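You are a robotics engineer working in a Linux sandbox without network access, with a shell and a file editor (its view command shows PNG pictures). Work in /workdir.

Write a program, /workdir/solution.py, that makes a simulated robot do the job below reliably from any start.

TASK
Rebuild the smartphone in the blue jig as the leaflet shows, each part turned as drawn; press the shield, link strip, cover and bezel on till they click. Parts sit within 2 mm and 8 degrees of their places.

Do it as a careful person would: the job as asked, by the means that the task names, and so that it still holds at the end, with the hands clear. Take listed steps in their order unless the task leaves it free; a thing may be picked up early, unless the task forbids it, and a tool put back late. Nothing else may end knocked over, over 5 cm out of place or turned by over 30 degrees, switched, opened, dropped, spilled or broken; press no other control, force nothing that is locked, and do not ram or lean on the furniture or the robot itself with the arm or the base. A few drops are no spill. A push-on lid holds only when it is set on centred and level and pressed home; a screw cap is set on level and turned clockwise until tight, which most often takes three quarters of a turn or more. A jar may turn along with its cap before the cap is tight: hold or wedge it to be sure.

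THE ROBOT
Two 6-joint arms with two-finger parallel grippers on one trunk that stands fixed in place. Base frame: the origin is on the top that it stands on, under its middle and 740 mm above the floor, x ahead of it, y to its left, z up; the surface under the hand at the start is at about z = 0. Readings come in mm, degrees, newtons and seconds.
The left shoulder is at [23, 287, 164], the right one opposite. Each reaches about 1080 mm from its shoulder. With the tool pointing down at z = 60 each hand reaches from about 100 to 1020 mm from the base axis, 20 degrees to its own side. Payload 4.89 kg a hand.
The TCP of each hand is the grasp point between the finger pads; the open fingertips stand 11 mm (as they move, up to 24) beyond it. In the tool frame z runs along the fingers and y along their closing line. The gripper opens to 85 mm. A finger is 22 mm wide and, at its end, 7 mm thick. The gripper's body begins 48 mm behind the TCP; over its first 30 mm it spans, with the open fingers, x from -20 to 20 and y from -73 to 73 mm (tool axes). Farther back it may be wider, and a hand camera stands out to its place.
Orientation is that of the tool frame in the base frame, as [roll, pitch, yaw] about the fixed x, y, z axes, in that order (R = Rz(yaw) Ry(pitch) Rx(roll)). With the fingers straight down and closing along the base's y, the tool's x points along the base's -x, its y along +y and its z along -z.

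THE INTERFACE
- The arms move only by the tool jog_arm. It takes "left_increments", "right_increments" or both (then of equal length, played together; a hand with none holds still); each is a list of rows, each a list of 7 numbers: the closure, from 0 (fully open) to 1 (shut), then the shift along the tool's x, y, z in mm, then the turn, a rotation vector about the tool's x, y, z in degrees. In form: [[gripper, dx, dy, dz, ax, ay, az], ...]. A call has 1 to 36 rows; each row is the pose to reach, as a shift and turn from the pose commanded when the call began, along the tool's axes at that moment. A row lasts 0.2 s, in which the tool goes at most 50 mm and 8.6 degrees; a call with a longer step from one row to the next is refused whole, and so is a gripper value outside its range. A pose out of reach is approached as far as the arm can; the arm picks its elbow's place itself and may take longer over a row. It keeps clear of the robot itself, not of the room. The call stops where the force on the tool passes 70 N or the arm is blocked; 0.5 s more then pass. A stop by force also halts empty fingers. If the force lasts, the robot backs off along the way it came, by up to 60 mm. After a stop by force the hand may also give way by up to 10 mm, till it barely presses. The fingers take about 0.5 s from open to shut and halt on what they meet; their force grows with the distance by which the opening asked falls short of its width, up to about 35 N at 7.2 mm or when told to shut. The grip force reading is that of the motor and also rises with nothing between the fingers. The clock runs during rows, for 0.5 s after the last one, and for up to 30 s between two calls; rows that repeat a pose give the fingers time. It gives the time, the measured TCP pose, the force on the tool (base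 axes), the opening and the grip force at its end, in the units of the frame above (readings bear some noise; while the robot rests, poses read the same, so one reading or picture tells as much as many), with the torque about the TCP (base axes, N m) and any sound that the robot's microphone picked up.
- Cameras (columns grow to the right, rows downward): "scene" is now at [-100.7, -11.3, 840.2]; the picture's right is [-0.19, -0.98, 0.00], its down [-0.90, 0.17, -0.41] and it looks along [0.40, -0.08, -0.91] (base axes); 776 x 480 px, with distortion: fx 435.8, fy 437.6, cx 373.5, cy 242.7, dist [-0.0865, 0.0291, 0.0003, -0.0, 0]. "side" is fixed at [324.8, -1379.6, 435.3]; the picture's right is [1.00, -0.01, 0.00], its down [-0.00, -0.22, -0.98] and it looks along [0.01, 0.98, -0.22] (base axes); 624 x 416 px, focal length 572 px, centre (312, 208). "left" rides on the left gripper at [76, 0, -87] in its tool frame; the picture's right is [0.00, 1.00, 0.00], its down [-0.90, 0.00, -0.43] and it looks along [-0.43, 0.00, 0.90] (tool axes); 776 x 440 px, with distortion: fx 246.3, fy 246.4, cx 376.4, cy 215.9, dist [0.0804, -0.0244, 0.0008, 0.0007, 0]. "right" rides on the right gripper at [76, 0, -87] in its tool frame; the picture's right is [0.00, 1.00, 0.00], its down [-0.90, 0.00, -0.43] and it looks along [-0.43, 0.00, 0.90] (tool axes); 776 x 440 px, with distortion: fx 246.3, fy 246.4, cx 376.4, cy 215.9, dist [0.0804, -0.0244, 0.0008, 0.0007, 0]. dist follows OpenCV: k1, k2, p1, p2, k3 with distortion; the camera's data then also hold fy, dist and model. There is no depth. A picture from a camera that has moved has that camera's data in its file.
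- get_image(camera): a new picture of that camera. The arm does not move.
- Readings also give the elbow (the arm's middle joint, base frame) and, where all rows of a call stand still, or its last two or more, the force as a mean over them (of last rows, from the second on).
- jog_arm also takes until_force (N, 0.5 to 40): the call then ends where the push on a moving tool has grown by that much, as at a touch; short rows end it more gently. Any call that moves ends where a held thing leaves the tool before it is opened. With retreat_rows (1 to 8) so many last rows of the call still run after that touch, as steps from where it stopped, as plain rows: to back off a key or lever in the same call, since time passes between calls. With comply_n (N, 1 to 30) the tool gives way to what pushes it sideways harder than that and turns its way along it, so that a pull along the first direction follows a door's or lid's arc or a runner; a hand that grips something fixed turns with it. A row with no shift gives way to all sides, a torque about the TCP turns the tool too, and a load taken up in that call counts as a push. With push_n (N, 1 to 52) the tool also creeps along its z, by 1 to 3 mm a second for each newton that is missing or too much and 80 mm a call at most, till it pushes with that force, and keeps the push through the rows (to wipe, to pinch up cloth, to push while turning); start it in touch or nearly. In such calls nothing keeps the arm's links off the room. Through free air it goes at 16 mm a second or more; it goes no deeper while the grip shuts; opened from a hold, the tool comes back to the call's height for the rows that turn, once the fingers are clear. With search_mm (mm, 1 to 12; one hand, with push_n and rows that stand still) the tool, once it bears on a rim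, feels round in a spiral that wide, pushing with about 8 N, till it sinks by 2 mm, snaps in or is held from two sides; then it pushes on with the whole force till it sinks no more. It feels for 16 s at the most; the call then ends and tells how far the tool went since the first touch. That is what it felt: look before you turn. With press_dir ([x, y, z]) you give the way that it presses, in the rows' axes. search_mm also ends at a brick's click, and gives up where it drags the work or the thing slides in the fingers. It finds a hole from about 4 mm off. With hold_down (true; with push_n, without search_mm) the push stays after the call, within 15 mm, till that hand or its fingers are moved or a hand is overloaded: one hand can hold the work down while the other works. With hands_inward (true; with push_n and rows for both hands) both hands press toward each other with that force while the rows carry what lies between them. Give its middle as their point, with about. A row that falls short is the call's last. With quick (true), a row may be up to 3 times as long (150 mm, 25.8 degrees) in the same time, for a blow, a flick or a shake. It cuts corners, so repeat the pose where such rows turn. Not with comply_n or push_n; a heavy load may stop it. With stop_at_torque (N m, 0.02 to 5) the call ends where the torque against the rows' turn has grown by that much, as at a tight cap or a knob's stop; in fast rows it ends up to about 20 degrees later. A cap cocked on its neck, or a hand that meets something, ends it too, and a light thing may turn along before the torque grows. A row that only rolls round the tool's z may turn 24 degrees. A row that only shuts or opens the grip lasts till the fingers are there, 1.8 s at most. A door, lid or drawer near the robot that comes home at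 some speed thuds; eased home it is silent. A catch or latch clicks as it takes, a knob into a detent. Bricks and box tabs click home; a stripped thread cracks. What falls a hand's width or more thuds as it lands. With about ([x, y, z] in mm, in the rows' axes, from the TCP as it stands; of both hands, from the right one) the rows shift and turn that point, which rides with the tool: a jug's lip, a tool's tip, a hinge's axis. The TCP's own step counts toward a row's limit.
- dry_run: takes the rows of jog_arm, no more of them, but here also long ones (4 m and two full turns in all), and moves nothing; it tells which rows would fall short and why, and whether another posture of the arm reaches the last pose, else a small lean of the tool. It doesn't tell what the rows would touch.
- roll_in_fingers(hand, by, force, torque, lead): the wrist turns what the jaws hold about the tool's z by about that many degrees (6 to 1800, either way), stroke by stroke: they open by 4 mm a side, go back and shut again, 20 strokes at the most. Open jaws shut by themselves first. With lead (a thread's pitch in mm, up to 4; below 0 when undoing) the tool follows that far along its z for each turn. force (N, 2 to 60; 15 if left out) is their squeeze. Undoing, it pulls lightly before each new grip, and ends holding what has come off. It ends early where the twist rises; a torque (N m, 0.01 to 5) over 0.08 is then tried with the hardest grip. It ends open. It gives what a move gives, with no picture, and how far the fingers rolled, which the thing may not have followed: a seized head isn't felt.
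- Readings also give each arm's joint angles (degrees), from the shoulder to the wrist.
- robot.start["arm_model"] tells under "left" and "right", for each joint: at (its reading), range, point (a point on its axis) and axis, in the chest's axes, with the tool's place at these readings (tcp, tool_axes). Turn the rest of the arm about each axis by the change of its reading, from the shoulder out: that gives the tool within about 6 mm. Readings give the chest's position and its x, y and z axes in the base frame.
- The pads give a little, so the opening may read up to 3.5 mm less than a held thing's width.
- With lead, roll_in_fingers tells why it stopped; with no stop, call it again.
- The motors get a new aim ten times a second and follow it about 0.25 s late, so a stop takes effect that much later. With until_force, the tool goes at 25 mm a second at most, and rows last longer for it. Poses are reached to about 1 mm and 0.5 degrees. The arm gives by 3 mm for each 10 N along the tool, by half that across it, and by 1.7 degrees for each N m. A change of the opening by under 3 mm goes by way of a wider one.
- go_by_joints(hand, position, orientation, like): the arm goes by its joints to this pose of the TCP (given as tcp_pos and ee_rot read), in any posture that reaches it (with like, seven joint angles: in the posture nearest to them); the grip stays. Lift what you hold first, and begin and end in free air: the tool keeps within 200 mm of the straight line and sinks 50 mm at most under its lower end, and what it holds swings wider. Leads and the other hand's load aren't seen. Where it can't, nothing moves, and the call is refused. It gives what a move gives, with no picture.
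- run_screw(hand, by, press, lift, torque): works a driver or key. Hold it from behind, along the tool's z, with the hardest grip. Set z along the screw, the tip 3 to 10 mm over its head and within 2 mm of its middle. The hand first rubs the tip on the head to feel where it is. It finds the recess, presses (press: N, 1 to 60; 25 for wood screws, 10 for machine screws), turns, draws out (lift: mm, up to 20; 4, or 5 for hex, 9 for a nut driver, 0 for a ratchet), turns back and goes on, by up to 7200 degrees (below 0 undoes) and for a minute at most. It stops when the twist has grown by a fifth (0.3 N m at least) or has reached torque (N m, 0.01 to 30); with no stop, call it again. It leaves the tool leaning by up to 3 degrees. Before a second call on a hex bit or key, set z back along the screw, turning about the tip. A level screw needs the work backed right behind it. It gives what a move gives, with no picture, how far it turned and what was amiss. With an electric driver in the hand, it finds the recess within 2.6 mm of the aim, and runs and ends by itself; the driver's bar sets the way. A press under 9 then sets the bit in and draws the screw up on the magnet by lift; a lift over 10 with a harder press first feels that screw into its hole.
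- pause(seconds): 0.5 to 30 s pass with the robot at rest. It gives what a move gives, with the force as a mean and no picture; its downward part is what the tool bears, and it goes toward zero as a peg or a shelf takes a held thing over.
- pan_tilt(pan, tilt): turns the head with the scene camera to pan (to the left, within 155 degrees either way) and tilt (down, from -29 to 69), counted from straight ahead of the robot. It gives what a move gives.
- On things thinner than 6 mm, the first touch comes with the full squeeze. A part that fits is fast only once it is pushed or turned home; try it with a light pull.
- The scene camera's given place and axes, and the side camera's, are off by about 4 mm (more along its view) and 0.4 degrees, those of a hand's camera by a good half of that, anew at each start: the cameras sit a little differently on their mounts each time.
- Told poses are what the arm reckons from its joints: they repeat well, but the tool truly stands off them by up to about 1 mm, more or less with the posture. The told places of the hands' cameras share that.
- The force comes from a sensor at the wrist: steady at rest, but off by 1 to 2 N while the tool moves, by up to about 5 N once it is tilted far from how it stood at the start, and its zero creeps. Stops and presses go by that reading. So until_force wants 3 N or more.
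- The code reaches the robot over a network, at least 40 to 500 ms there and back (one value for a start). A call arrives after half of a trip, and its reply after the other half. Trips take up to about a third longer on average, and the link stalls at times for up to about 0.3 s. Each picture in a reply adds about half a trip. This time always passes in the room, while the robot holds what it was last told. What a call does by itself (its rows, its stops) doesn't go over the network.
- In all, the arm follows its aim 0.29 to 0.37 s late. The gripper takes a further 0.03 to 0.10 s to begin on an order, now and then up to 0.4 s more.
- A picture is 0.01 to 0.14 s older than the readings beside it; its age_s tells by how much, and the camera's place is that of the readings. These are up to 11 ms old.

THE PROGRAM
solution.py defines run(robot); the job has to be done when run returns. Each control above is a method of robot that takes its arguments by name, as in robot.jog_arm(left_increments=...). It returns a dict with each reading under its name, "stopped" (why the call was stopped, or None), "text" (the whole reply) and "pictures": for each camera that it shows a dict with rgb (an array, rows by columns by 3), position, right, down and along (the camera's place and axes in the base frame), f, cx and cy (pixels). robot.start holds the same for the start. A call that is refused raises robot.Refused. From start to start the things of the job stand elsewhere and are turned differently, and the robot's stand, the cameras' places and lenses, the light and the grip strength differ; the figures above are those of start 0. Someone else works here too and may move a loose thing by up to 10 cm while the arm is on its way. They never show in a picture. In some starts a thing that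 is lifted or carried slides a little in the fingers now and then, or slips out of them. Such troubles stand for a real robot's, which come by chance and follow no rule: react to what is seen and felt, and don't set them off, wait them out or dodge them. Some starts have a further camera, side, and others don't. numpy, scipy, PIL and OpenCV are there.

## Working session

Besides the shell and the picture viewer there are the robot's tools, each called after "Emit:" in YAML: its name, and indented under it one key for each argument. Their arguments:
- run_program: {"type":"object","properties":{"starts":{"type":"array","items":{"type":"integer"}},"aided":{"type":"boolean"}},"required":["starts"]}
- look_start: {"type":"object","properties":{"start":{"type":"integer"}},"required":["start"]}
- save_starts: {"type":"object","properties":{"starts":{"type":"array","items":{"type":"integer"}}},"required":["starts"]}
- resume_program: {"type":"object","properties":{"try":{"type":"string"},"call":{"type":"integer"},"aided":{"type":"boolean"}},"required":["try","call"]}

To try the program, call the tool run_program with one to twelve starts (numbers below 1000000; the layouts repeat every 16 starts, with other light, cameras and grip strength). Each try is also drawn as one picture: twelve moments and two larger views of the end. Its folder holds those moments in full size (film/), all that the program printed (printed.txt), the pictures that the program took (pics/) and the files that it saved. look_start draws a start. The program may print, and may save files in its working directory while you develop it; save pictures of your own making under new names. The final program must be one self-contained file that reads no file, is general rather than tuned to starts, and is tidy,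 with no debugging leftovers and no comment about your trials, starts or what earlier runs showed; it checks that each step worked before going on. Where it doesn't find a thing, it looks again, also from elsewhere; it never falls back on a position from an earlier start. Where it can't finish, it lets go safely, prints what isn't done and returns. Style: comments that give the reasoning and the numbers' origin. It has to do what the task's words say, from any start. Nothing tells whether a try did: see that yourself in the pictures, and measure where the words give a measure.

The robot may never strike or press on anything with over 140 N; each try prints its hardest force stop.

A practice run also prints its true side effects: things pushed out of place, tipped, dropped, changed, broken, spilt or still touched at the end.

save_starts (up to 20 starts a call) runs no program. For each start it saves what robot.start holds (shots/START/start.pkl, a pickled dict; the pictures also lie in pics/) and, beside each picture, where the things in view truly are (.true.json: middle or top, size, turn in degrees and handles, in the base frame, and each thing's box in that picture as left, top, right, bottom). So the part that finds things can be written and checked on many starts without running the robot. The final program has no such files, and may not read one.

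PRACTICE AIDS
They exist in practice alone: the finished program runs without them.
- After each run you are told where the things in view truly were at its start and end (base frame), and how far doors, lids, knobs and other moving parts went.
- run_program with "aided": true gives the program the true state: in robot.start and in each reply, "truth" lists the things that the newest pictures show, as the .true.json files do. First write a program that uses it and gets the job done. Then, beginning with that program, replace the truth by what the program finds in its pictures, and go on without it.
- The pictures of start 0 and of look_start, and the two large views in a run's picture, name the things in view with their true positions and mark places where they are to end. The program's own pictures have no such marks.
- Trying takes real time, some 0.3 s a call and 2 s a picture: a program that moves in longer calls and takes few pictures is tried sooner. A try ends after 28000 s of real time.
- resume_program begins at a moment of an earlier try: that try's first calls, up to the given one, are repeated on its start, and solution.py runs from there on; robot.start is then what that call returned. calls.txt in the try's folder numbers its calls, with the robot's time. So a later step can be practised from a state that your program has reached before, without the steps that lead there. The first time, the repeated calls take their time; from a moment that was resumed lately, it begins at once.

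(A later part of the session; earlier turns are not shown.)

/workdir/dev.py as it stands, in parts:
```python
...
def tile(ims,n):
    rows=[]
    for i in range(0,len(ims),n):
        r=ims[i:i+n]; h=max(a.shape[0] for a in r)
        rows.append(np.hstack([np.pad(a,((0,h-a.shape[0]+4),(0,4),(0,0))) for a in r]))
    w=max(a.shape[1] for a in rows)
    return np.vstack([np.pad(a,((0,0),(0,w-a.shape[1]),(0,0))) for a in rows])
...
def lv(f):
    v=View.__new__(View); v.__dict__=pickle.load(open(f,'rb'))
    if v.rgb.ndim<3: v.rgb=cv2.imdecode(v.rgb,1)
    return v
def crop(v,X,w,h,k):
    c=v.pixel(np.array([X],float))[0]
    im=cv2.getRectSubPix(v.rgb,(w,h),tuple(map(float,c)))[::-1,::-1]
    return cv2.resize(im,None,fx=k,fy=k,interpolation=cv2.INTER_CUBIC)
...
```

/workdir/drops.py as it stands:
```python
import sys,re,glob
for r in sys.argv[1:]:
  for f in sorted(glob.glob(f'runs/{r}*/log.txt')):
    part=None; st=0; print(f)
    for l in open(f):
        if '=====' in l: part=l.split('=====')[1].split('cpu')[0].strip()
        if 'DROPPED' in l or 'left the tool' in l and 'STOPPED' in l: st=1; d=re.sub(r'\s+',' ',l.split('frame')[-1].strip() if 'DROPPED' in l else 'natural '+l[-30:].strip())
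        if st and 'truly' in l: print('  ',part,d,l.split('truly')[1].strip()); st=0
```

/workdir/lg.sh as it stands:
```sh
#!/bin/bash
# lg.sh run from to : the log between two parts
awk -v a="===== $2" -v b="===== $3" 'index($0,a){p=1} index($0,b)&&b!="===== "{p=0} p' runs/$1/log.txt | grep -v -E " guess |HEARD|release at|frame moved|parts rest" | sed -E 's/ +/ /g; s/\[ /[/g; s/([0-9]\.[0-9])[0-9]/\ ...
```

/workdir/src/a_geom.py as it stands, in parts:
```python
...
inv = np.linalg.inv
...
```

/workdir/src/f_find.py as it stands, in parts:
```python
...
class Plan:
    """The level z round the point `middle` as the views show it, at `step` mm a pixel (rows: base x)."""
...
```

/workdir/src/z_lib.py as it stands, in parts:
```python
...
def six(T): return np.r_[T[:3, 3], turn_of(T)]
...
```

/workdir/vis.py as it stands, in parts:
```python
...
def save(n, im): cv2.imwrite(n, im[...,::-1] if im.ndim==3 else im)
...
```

```bash
cd /workdir && ./lg.sh 038_start104 "headphone socket" "vibration motor" 190; echo; ./lg.sh 038_start104 "link strip" "back cover" 190; python3 drops.py 038
```

```text
557 ===== headphone socket cpu 65.7
562 spot 0.9 [122.4 -208.9 17.9 -72. ]
564 headphone socket at [122.3 -208.9 13.3 -70.5] ([123, -209, 15], -71, 'tilt', 0)
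569 grip 11.2 11 [0.4 0.1 0.2] off [-0.2 0.3 -0.6]
572 DROPPED row 5 of 14 frame [90.0 -110.9 31.7]
572 TROUBLE dropped
578 gone 99.40045
578 changes 76.9987 [([155, -155], 667746), ([132, -207], 191536), ([322, -24], 29967)]
589 truly ([153, -154, 7], 99, 'tilt', 180)
589 headphone socket found at [152.8 -154.2 10.8] -82 tilt 135 score 0.4
606 truly ([153, -154, 7], 99, 'tilt', 180)
606 headphone socket found at [131.1 -211.9 4.8 ] -108 tilt 45 score -0.1
621 spot 0.1 [121.3 -216.9 17.9 168. ]
628 truly ([153, -154, 7], 99, 'tilt', 180)
628 headphone socket found at [122.3 -204.6 15.2] -135 tilt 90 score 0.2
628 way: tips [0. 3.2 -0.9] w 11 lean 0 -> 135 False
642 TOUCHED -0.1 [-0.2 0.4 1.3]
644 WIDTH 8.3 11
644 TROUBLE it is not in the fingers
650 gone 47.12265
650 changes 115.52194 [([118, -158], 1203314), ([336, -28], 5318), ([248, -58], 4747)]
661 truly ([153, -154, 7], 99, 'tilt', 180)
661 headphone socket found at [119.8 -165.0 10.4 ] -110 tilt 90 score 0.1
673 short [137. -157. 40.] -172 (row 11: the arm would meet the robot's body; short by 11.0 mm and 11.
696 DRIFT [-1.5 1.3 -1. ]
700 short [137. -157. 40.] -172 (row 22: the arm would meet the robot's body; short by 7.0 mm and 17.0
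723 way: tips [0.8 0. -9.7] w 12.4 lean -35 -> 55 False
731 TOUCHED -0.3 [1.5 0.1 1.6]
732 WIDTH 9.6 12.4
732 TROUBLE it is not in the fingers
740 MOVED link strip [132, -153, 14] -66.0 -> [134, -157, 8] -68.0 3
740 gone 81.0123
740 changes 130.6133 [([136, -154], 3439873)]
752 DRIFT [-1.7 -0.8 0.1]
755 DRIFT [-0.9 -1.1 -0.6]
758 truly ([153, -155, 7], 98, 'tilt', 180)
758 headphone socket found at [152.6 -156.3 3.7] 24 tilt 0 score 0.2
774 short [110. -145. 40.] 25 (row 14: the arm would meet the robot's body; short by 10.0 mm and 4.0
799 short [110. -145. 40.] 25 (row 14: the arm would meet the robot's body; short by 11.0 mm and 5.0
822 short [155. -162. 29.] 114 (row 24: joint 6 at its end (1 is at the shoulder); short by 8.0 mm an
822 way: tips [-0. -6. 3.3] w 11 lean 0 -> 0 True
830 TOUCHED 4.9 [0. 0.3 1.5]
830 TROUBLE the fingers met something on their way round it
836 gone 15.23817
839 short [153. -156. 40.] 114 (row 31: joint 6 at its end (1 is at the shoulder); short by 1.0 mm an
862 DRIFT [1.4 -0.8 -0.4 ]
874 truly ([153, -155, 7], 98, 'tilt', 180)
874 headphone socket found at [154.9 -155.8 12.6] 20 tilt 67 score 0.5
874 short [151. -163. 32.] -70 (row 12: the arm would meet the robot's body; short by 32.0 mm and 0.0
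874 way: tips [1.3 -8.1 -2.9] w 11 lean 45 -> -22 False
892 TOUCHED 0.0 [2.3 -3.3 -1.8]
893 WIDTH 9.3 11
893 TROUBLE it is not in the fingers
902 gone 39.88193
902 changes 60.70383 [([110, -167], 169558), ([167, -143], 120273), ([337, -45], 107189)]
914 truly ([156, -154, 7], 105, 'tilt', 180)
914 headphone socket found at [116.7 -172.0 11.9 ] 25 tilt 61 score 0.1
934 truly ([156, -154, 7], 105, 'tilt', 180)
934 headphone socket found at [164.4 -151.6 7.8 ] 24 tilt 5 score 0.1
952 truly ([156, -154, 7], 105, 'tilt', 180)
952 headphone socket found at [156.6 -155.6 10.8] 22 tilt 45 score 0.5
952 way: tips [-0. -5.9 -0.2] w 11 lean 45 -> 0 True
969 TOUCHED 2.7 [1.1 -3.4 0. ]
969 TROUBLE the fingers met something on their way round it
978 gone 18.44238
991 truly ([156, -154, 7], 105, 'tilt', 180)
991 headphone socket found at [156.4 -155.7 7.9] 23 tilt 45 score 0.5
991 way: tips [0. -11.8 -2.8] w 11 lean 45 -> 0 True
1007 TOUCHED 0.0 [2. -3.5 -1.2]
1008 WIDTH 13.1 11
1008 TROUBLE it is not in the fingers
1017 gone 16.99072
1032 truly ([157, -153, 7], 103, 'tilt', 180)
1032 headphone socket found at [157.5 -154.7 7.1] 23 tilt 0 score 0.5
1032 way: tips [-0. -4. 0.] w 11 lean 0 -> 0 True
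1048 TOUCHED 5.1 [-0.7 -2.4 2. ]
1048 TROUBLE the fingers met something on their way round it
1052 FAILED headphone socket the headphone socket could not be fitted

1380 ===== link strip cpu 203.7
1387 spot 0.9 [134.2 -156.9 15.5 114.1]
1389 link strip at [134.8 -156.9 8.5 -66.1] ([135, -157, 8], -66, 'tilt', 3)
1395 truly ([135, -157, 8], -66, 'tilt', 3)
1395 link strip found at [134.7 -157.0 9.3] 115 tilt 16 score 0.8
1395 way: tips [0.1 39.8 -2] w 8 lean 0 -> 3 True
1421 WIDTH 4.8 8
1421 TROUBLE it is not in the fingers
1427 gone 152.8927
1427 changes 141.8174 [([123, -176], 2166107)]
1439 truly ([138, -163, 8], -52, 'tilt', 3)
1439 link strip found at [138.2 -162.7 8.8] 128 tilt 7 score 0.9
1439 way: tips [0.2 43.7 -4.1 ] w 8 lean 0 -> 4 True
1461 grip 8.3 8 [0. 0.5 3.1] off [0. 0.5 -0.6]
1464 in hand [0.9 -0.6] [0.1 0] 8.3 ([258, -51, 39], -91, 'tilt', 7) [258.0 -51.1 38.3 -90]
1474 lies [0.2 0.3 1.1 0.0 0. -2.1] rise [1.0 1.1 1.0 1.1] ([258, -52, 28], -92, 'tilt', 0)
1480 touch True False
1482 press 6 0.0 True
1494 NUDGED [0. 34.7 2. ] [-1.5 -0.3 -0. ] True
1501 lies [0.1 -0. 1.4 0.1 0. 0.6] rise [1.3 1.5 1.3 1.5] ([258, -52, 28], -89, 'tilt', 0)
1508 touch True False
1510 press 6 -0.4 True
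runs/038_start101/log.txt
   logic board [13.72 31.85 30.31] ([328.0, -3.0, 29.0], -87.0, 'tilt', 0)
   small camera [-122.43 37.37 24.4 ] ([314.0, 128.0, 8.0], -88.0, 'tilt', 0)
   earpiece [15.72 57.8 36.05] ([386.0, 17.0, 2.0], 118.0, 'tilt', 0)
   loudspeaker [ 28.34 -42.93 34.05] ([235.0, -89.0, 5.0], -69.0, 'tilt', 11)
   battery [43.2 13.55 33.35] ([313.0, -115.0, 6.0], -75.0, 'tilt', 8)
   steel shield [ 4.55 24.56 34.66] ([299.0, -28.0, 28.0], -91.0, 'tilt', 2)
runs/038_start104/log.txt
   charging board [ 88.11 -119.76 31.76] ([127.0, -132.0, 11.0], -78.0, 'tilt', 25)
   logic board [-137.15 58.92 22.81] ([342.0, 134.0, 7.0], -66.0, 'tilt', 0)
   large camera [-143.24 51.79 24.23] ([329.0, 153.0, 8.0], -72.0, 'tilt', 0)
   selfie camera [-27.43 50.78 35.65] ([322.0, 41.0, 2.0], -76.0, 'tilt', 0)
   headphone socket [ 90.05 -110.94 31.78] ([153.0, -154.0, 7.0], 99.0, 'tilt', 180)
   loudspeaker [ 1.15 -42.4 33.8 ] ([234.0, -95.0, 7.0], 162.0, 'tilt', 180)
```

```bash
cd /workdir && cp old/fallback_037.py solution.py; cat t62.py t64.py t60.py; ls runs/038_start101/*.pkl | grep -E "shield" | xargs -n1 basename | tr '\n' ' '; echo;  ls runs/038_start104/*.pkl | grep -E "socket" | xargs -n1 basename | tr '\n' ' '; df -h /workdir | tail -1
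```

```text
from t60 import *
TRUE = {"flash": "flash module", "battery": "flat battery", "SIM tray": "sim tray"}
def cases(pat):
    """distinct (run, part, files, truth) of examine triples that show the part"""
    out=[]
    for r in sorted(glob.glob('runs/'+pat)):
        fs=sorted(glob.glob(r+'/*_examine.pkl')); seen=set(); i=0
        while i<len(fs):
            j=i+1
            while j<len(fs) and j-i<3 and int(fs[j].split('/')[-1][:3])==int(fs[j-1].split('/')[-1][:3])+1: j+=1
            g=fs[i:j]; i=j
            name=g[0].split('/')[-1][4:-12].replace('_',' '); v=lv(g[-1]); t=v.truth.get(TRUE.get(name,name))
            if not t or len(g)<2: continue
            key=(name,tuple(np.round(np.array(t['centre'])/4)),t['tilt']//10)
            if norm(v.T[:2,3]-t['centre'][:2])<40 and key not in seen: seen.add(key); out.append((r,name,g,t))
    return out
if __name__=='__main__':
    C=cases('028*')+cases('030*')+cases('036*'); pickle.dump(C,open('tmp/cases.pkl','wb')); print(len(C)); ims=[]
    for r,name,g,t in C:
        if t['tilt']>30:
            ims.append(label(np.hstack([crop(lv(f),t['centre'],64,64,2) for f in g]),f"{name} {t['tilt']} z{t['centre'][2]}"))
    print(t); save('/tmp/a.png',gam(tile(ims,3),0.7))
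from t63 import *
C=pickle.load(open('tmp/cases.pkl','rb')); R=pickle.load(open('tmp/res.pkl','rb')); ims=[]
for i in map(int,sys.argv[1:]):
    r,name,g,t=C[i]; p=BY[name]; V=[lv(f) for f in g]; H=R[i][2][0][1] if R[i][2] else flat(); n=max(48,int(p.radius*4)); k=130/n
    ims.append(label(np.hstack([cv2.resize(overlay(v,p.faces[:2],H,t['centre'],n,n,max(1,round(k))),(130,130)) for v in V]),f"{i} {name} {t['tilt']}"))
    o=[f for f in sorted(glob.glob(r+'/*overlook.pkl')) if f<g[0]][-1]
    print(i,'overlook median',np.median(lv(o).rgb,(0,1)),'top',np.median(V[-1].rgb,(0,1)),'part',[np.median(crop(v,t['centre'],5,5,1),(0,1)) for v in V])
save('/tmp/a.png',tile(ims,3))
from dev import *
import re
def frames(r):
    out=[]
    for l in open(r+'/log.txt'):
        m=re.search(r'mount (\[.*?\]) frame (\[.*?\])',l)
        if m: out.append((np.array(eval(m[1])),np.array(eval(m[2]))))
    return out
def frame_of(r,v):
    m=six(inv(v.tool)@v.T); f=min(frames(r),key=lambda x:norm(m-x[0]))[1]; return pose(f[:3],f[3:])
if __name__=='__main__':
  ims=[]
  for r in sorted(glob.glob('runs/036*')):
    fs=sorted(glob.glob(r+'/*link_strip_inspect.pkl'))
    for i in range(0,len(fs),2):
        V=[lv(f) for f in fs[i:i+2]]; seat=frame_of(r,V[0])@STRIP.seat; t=V[0].truth['link strip']
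        o=[apply(inv(seat),t['centre'])[:2]]
        sp=[2,2,2,4,0,4]
        for G,k in ((seat,dict(inner=True)),(seat,dict(haste=1.6,blurs=np.geomspace(3,.8,12))),(seat,dict(haste=1.6,blurs=np.geomspace(3,.8,12),inner=True))):
            o.append(six(inv(seat)@refine(V,STRIP.faces,G,sp,**k))[:3])
        print(r[-3:],*o)
        if r[-3:] in('208','216','221'): ims.append(np.hstack([V[1].plan(seat@flat(z=3),24,100,0.2),V[0].plan(seat@flat(z=3),24,100,0.2)]))
  save('/tmp/a.png',gam(tile(ims,6),0.7))
166_steel_shield_overlook.pkl 167_steel_shield_measure.pkl 168_steel_shield_examine.pkl 169_steel_shield_examine.pkl 170_steel_shield_examine.pkl 171_steel_shield_slip.pkl 172_steel_shield_near_guesses.pkl 173_steel_shield_overlook.pkl 174_steel_shield_examine.pkl 175_steel_shield_examine.pkl 176_steel_shield_examine.pkl 177_steel_shield_near_guesses.pkl 178_steel_shield_overlook.pkl 179_steel_shield_examine.pkl 180_steel_shield_examine.pkl 181_steel_shield_examine.pkl 182_steel_shield_overlook.pkl 183_steel_shield_examine.pkl 184_steel_shield_examine.pkl 185_steel_shield_examine.pkl 186_steel_shield_overlook.pkl 187_steel_shield_examine.pkl 188_steel_shield_examine.pkl 189_steel_shield_examine.pkl 190_steel_shield_slip.pkl 191_steel_shield_slip.pkl 192_steel_shield_near_guesses.pkl 193_steel_shield_overlook.pkl 194_steel_shield_examine.pkl 195_steel_shield_examine.pkl 196_steel_shield_examine.pkl 197_steel_shield_overlook.pkl 198_steel_shield_examine.pkl 199_steel_shield_examine.pkl 200_steel_shield_examine.pkl 201_steel_shield_overlook.pkl 202_steel_shield_examine.pkl 203_steel_shield_examine.pkl 204_steel_shield_examine.pkl 205_steel_shield_overlook.pkl 206_steel_shield_examine.pkl 207_steel_shield_examine.pkl 208_steel_shield_examine.pkl 209_steel_shield_near_guesses.pkl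 210_steel_shield_overlook.pkl 211_steel_shield_examine.pkl 212_steel_shield_examine.pkl 213_steel_shield_examine.pkl 214_steel_shield_near_guesses.pkl 215_steel_shield_overlook.pkl 216_steel_shield_examine.pkl 217_steel_shield_examine.pkl 218_steel_shield_examine.pkl 219_steel_shield_survey.pkl 220_steel_shield_survey.pkl 221_steel_shield_survey.pkl 222_steel_shield_survey.pkl 223_steel_shield_survey.pkl 224_steel_shield_survey.pkl 225_steel_shield_survey.pkl 226_steel_shield_survey.pkl 227_steel_shield_survey.pkl 228_steel_shield_overlook.pkl 229_steel_shield_examine.pkl 230_steel_shield_examine.pkl 231_steel_shield_examine.pkl 232_steel_shield_near_guesses.pkl 233_steel_shield_overlook.pkl 234_steel_shield_examine.pkl 235_steel_shield_examine.pkl 236_steel_shield_examine.pkl 237_steel_shield_near_guesses.pkl 238_steel_shield_overlook.pkl 239_steel_shield_examine.pkl 240_steel_shield_examine.pkl 241_steel_shield_examine.pkl 242_steel_shield_overlook.pkl 243_steel_shield_examine.pkl 244_steel_shield_examine.pkl 245_steel_shield_examine.pkl 
099_headphone_socket_overlook.pkl 100_headphone_socket_measure.pkl 101_headphone_socket_measure.pkl 102_headphone_socket_slip.pkl 103_headphone_socket_near_guesses.pkl 104_headphone_socket_overlook.pkl 105_headphone_socket_examine.pkl 106_headphone_socket_examine.pkl 107_headphone_socket_examine.pkl 108_headphone_socket_overlook.pkl 109_headphone_socket_examine.pkl 110_headphone_socket_examine.pkl 111_headphone_socket_examine.pkl 112_headphone_socket_overlook.pkl 113_headphone_socket_measure.pkl 114_headphone_socket_examine.pkl 115_headphone_socket_examine.pkl 116_headphone_socket_examine.pkl 117_headphone_socket_near_guesses.pkl 118_headphone_socket_overlook.pkl 119_headphone_socket_examine.pkl 120_headphone_socket_examine.pkl 121_headphone_socket_examine.pkl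 122_headphone_socket_near_guesses.pkl 123_headphone_socket_overlook.pkl 124_headphone_socket_examine.pkl 125_headphone_socket_examine.pkl 126_headphone_socket_examine.pkl 127_headphone_socket_near_guesses.pkl 128_headphone_socket_overlook.pkl 129_headphone_socket_examine.pkl 130_headphone_socket_examine.pkl 131_headphone_socket_examine.pkl 132_headphone_socket_near_guesses.pkl 133_headphone_socket_overlook.pkl 134_headphone_socket_examine.pkl 135_headphone_socket_examine.pkl 136_headphone_socket_examine.pkl 137_headphone_socket_overlook.pkl 138_headphone_socket_examine.pkl 139_headphone_socket_examine.pkl 140_headphone_socket_examine.pkl 141_headphone_socket_overlook.pkl 142_headphone_socket_examine.pkl 143_headphone_socket_examine.pkl 144_headphone_socket_examine.pkl 145_headphone_socket_near_guesses.pkl 146_headphone_socket_overlook.pkl 147_headphone_socket_examine.pkl 148_headphone_socket_examine.pkl 149_headphone_socket_examine.pkl 150_headphone_socket_near_guesses.pkl 151_headphone_socket_overlook.pkl 152_headphone_socket_examine.pkl 153_headphone_socket_examine.pkl 154_headphone_socket_examine.pkl /dev/vda        252G  8.8G   73G  11% /
```

```bash
cd /workdir && export OMP_NUM_THREADS=1 OPENBLAS_NUM_THREADS=1 && cat > t65.py <<'P'
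from t60 import *
ims=[]
def row(r,ns,X,n=64,k=3):
    return np.hstack([crop(lv(glob.glob(f'runs/{r}/{i:03d}_*.pkl')[0]),X,n,n,k) for i in ns])
a='038_start101'; b='038_start104'
ims=[row(a,(194,195,196),(147,-24,1)),row(a,(187,188,189),(299,-19,32)),row(b,(105,106,107),(153,-154,7)),row(b,(138,139,140),(156,-154,7)),row(b,(152,153,154),(156,-154,7)),row(a,(174,175,176),(299,-28,28))]
save('/tmp/a.png',gam(tile(ims,2),0.8))
P
python3 t65.py
```

```text
(no output)
```

View /tmp/a.png

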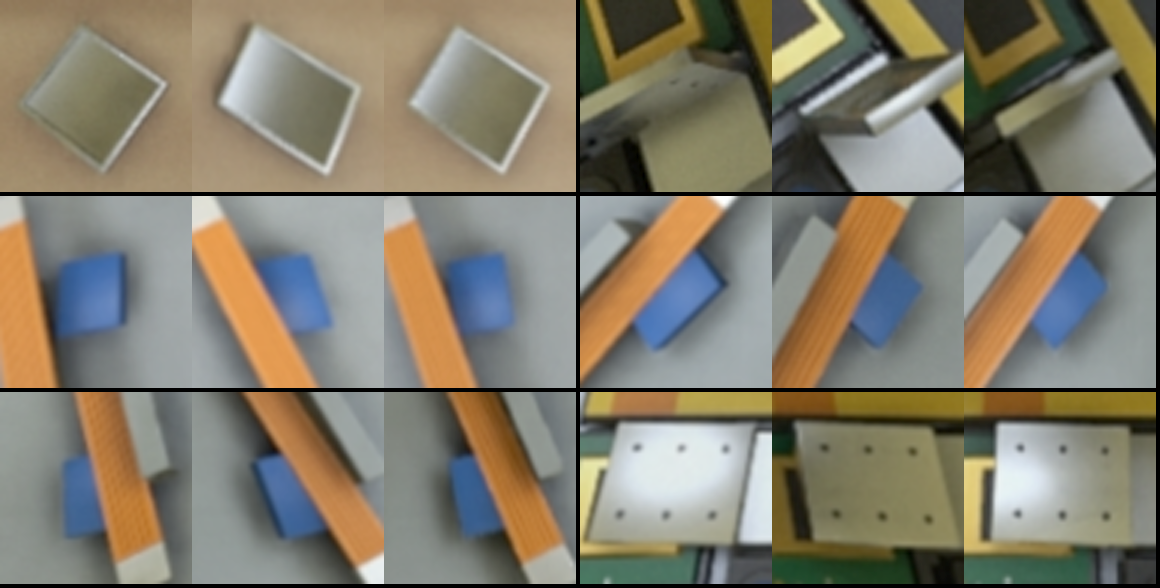

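```bash
cd /workdir && export OMP_NUM_THREADS=1 OPENBLAS_NUM_THREADS=1 && python3 drops.py 036 037 030 2>/dev/null | grep -B1 natural | cut -c1-150; cat > t66.py <<'P'
from t60 import *
def L(r,i): return lv(glob.glob(f'runs/{r}/{i:03d}_*.pkl')[0])
a='038_start101'; out=[]
for i,j in ((173,177),(186,192)):
    A,B=L(a,i),L(a,j); print(six(inv(A.tool)@B.tool))
    P=[Plan([v],(270,-30),13.5,(200,110),0.5).rgb for v in (A,B)]
    out.append(np.hstack(P+[np.abs(P[0]-P[1])*3]))
save('/tmp/a.png',np.clip(np.hstack(out),0,255))
P
python3 t66.py
```

```text
runs/036_start213/log.txt
   SIM tray natural one [264.9 62.1 56.4] 12.8 ([257.0, 54.0, 12.0], -92.0, 'tilt', 53)
--
runs/030_start205/log.txt
   steel shield natural one [319.7 -52.1 56.5] 22.4 ([315.0, -39.0, 14.0], -98.0, 'tilt', 103)
[ 0.5  0.  -0.   0.1  0.2  0.3]
[ 0.   0.  -0.1 -0.1 -0.1 -0.1][ WARN:0@0.355] global loadsave.cpp:1063 imwrite_ Unsupported depth image for selected encoder is fallbacked to CV_8U.
```

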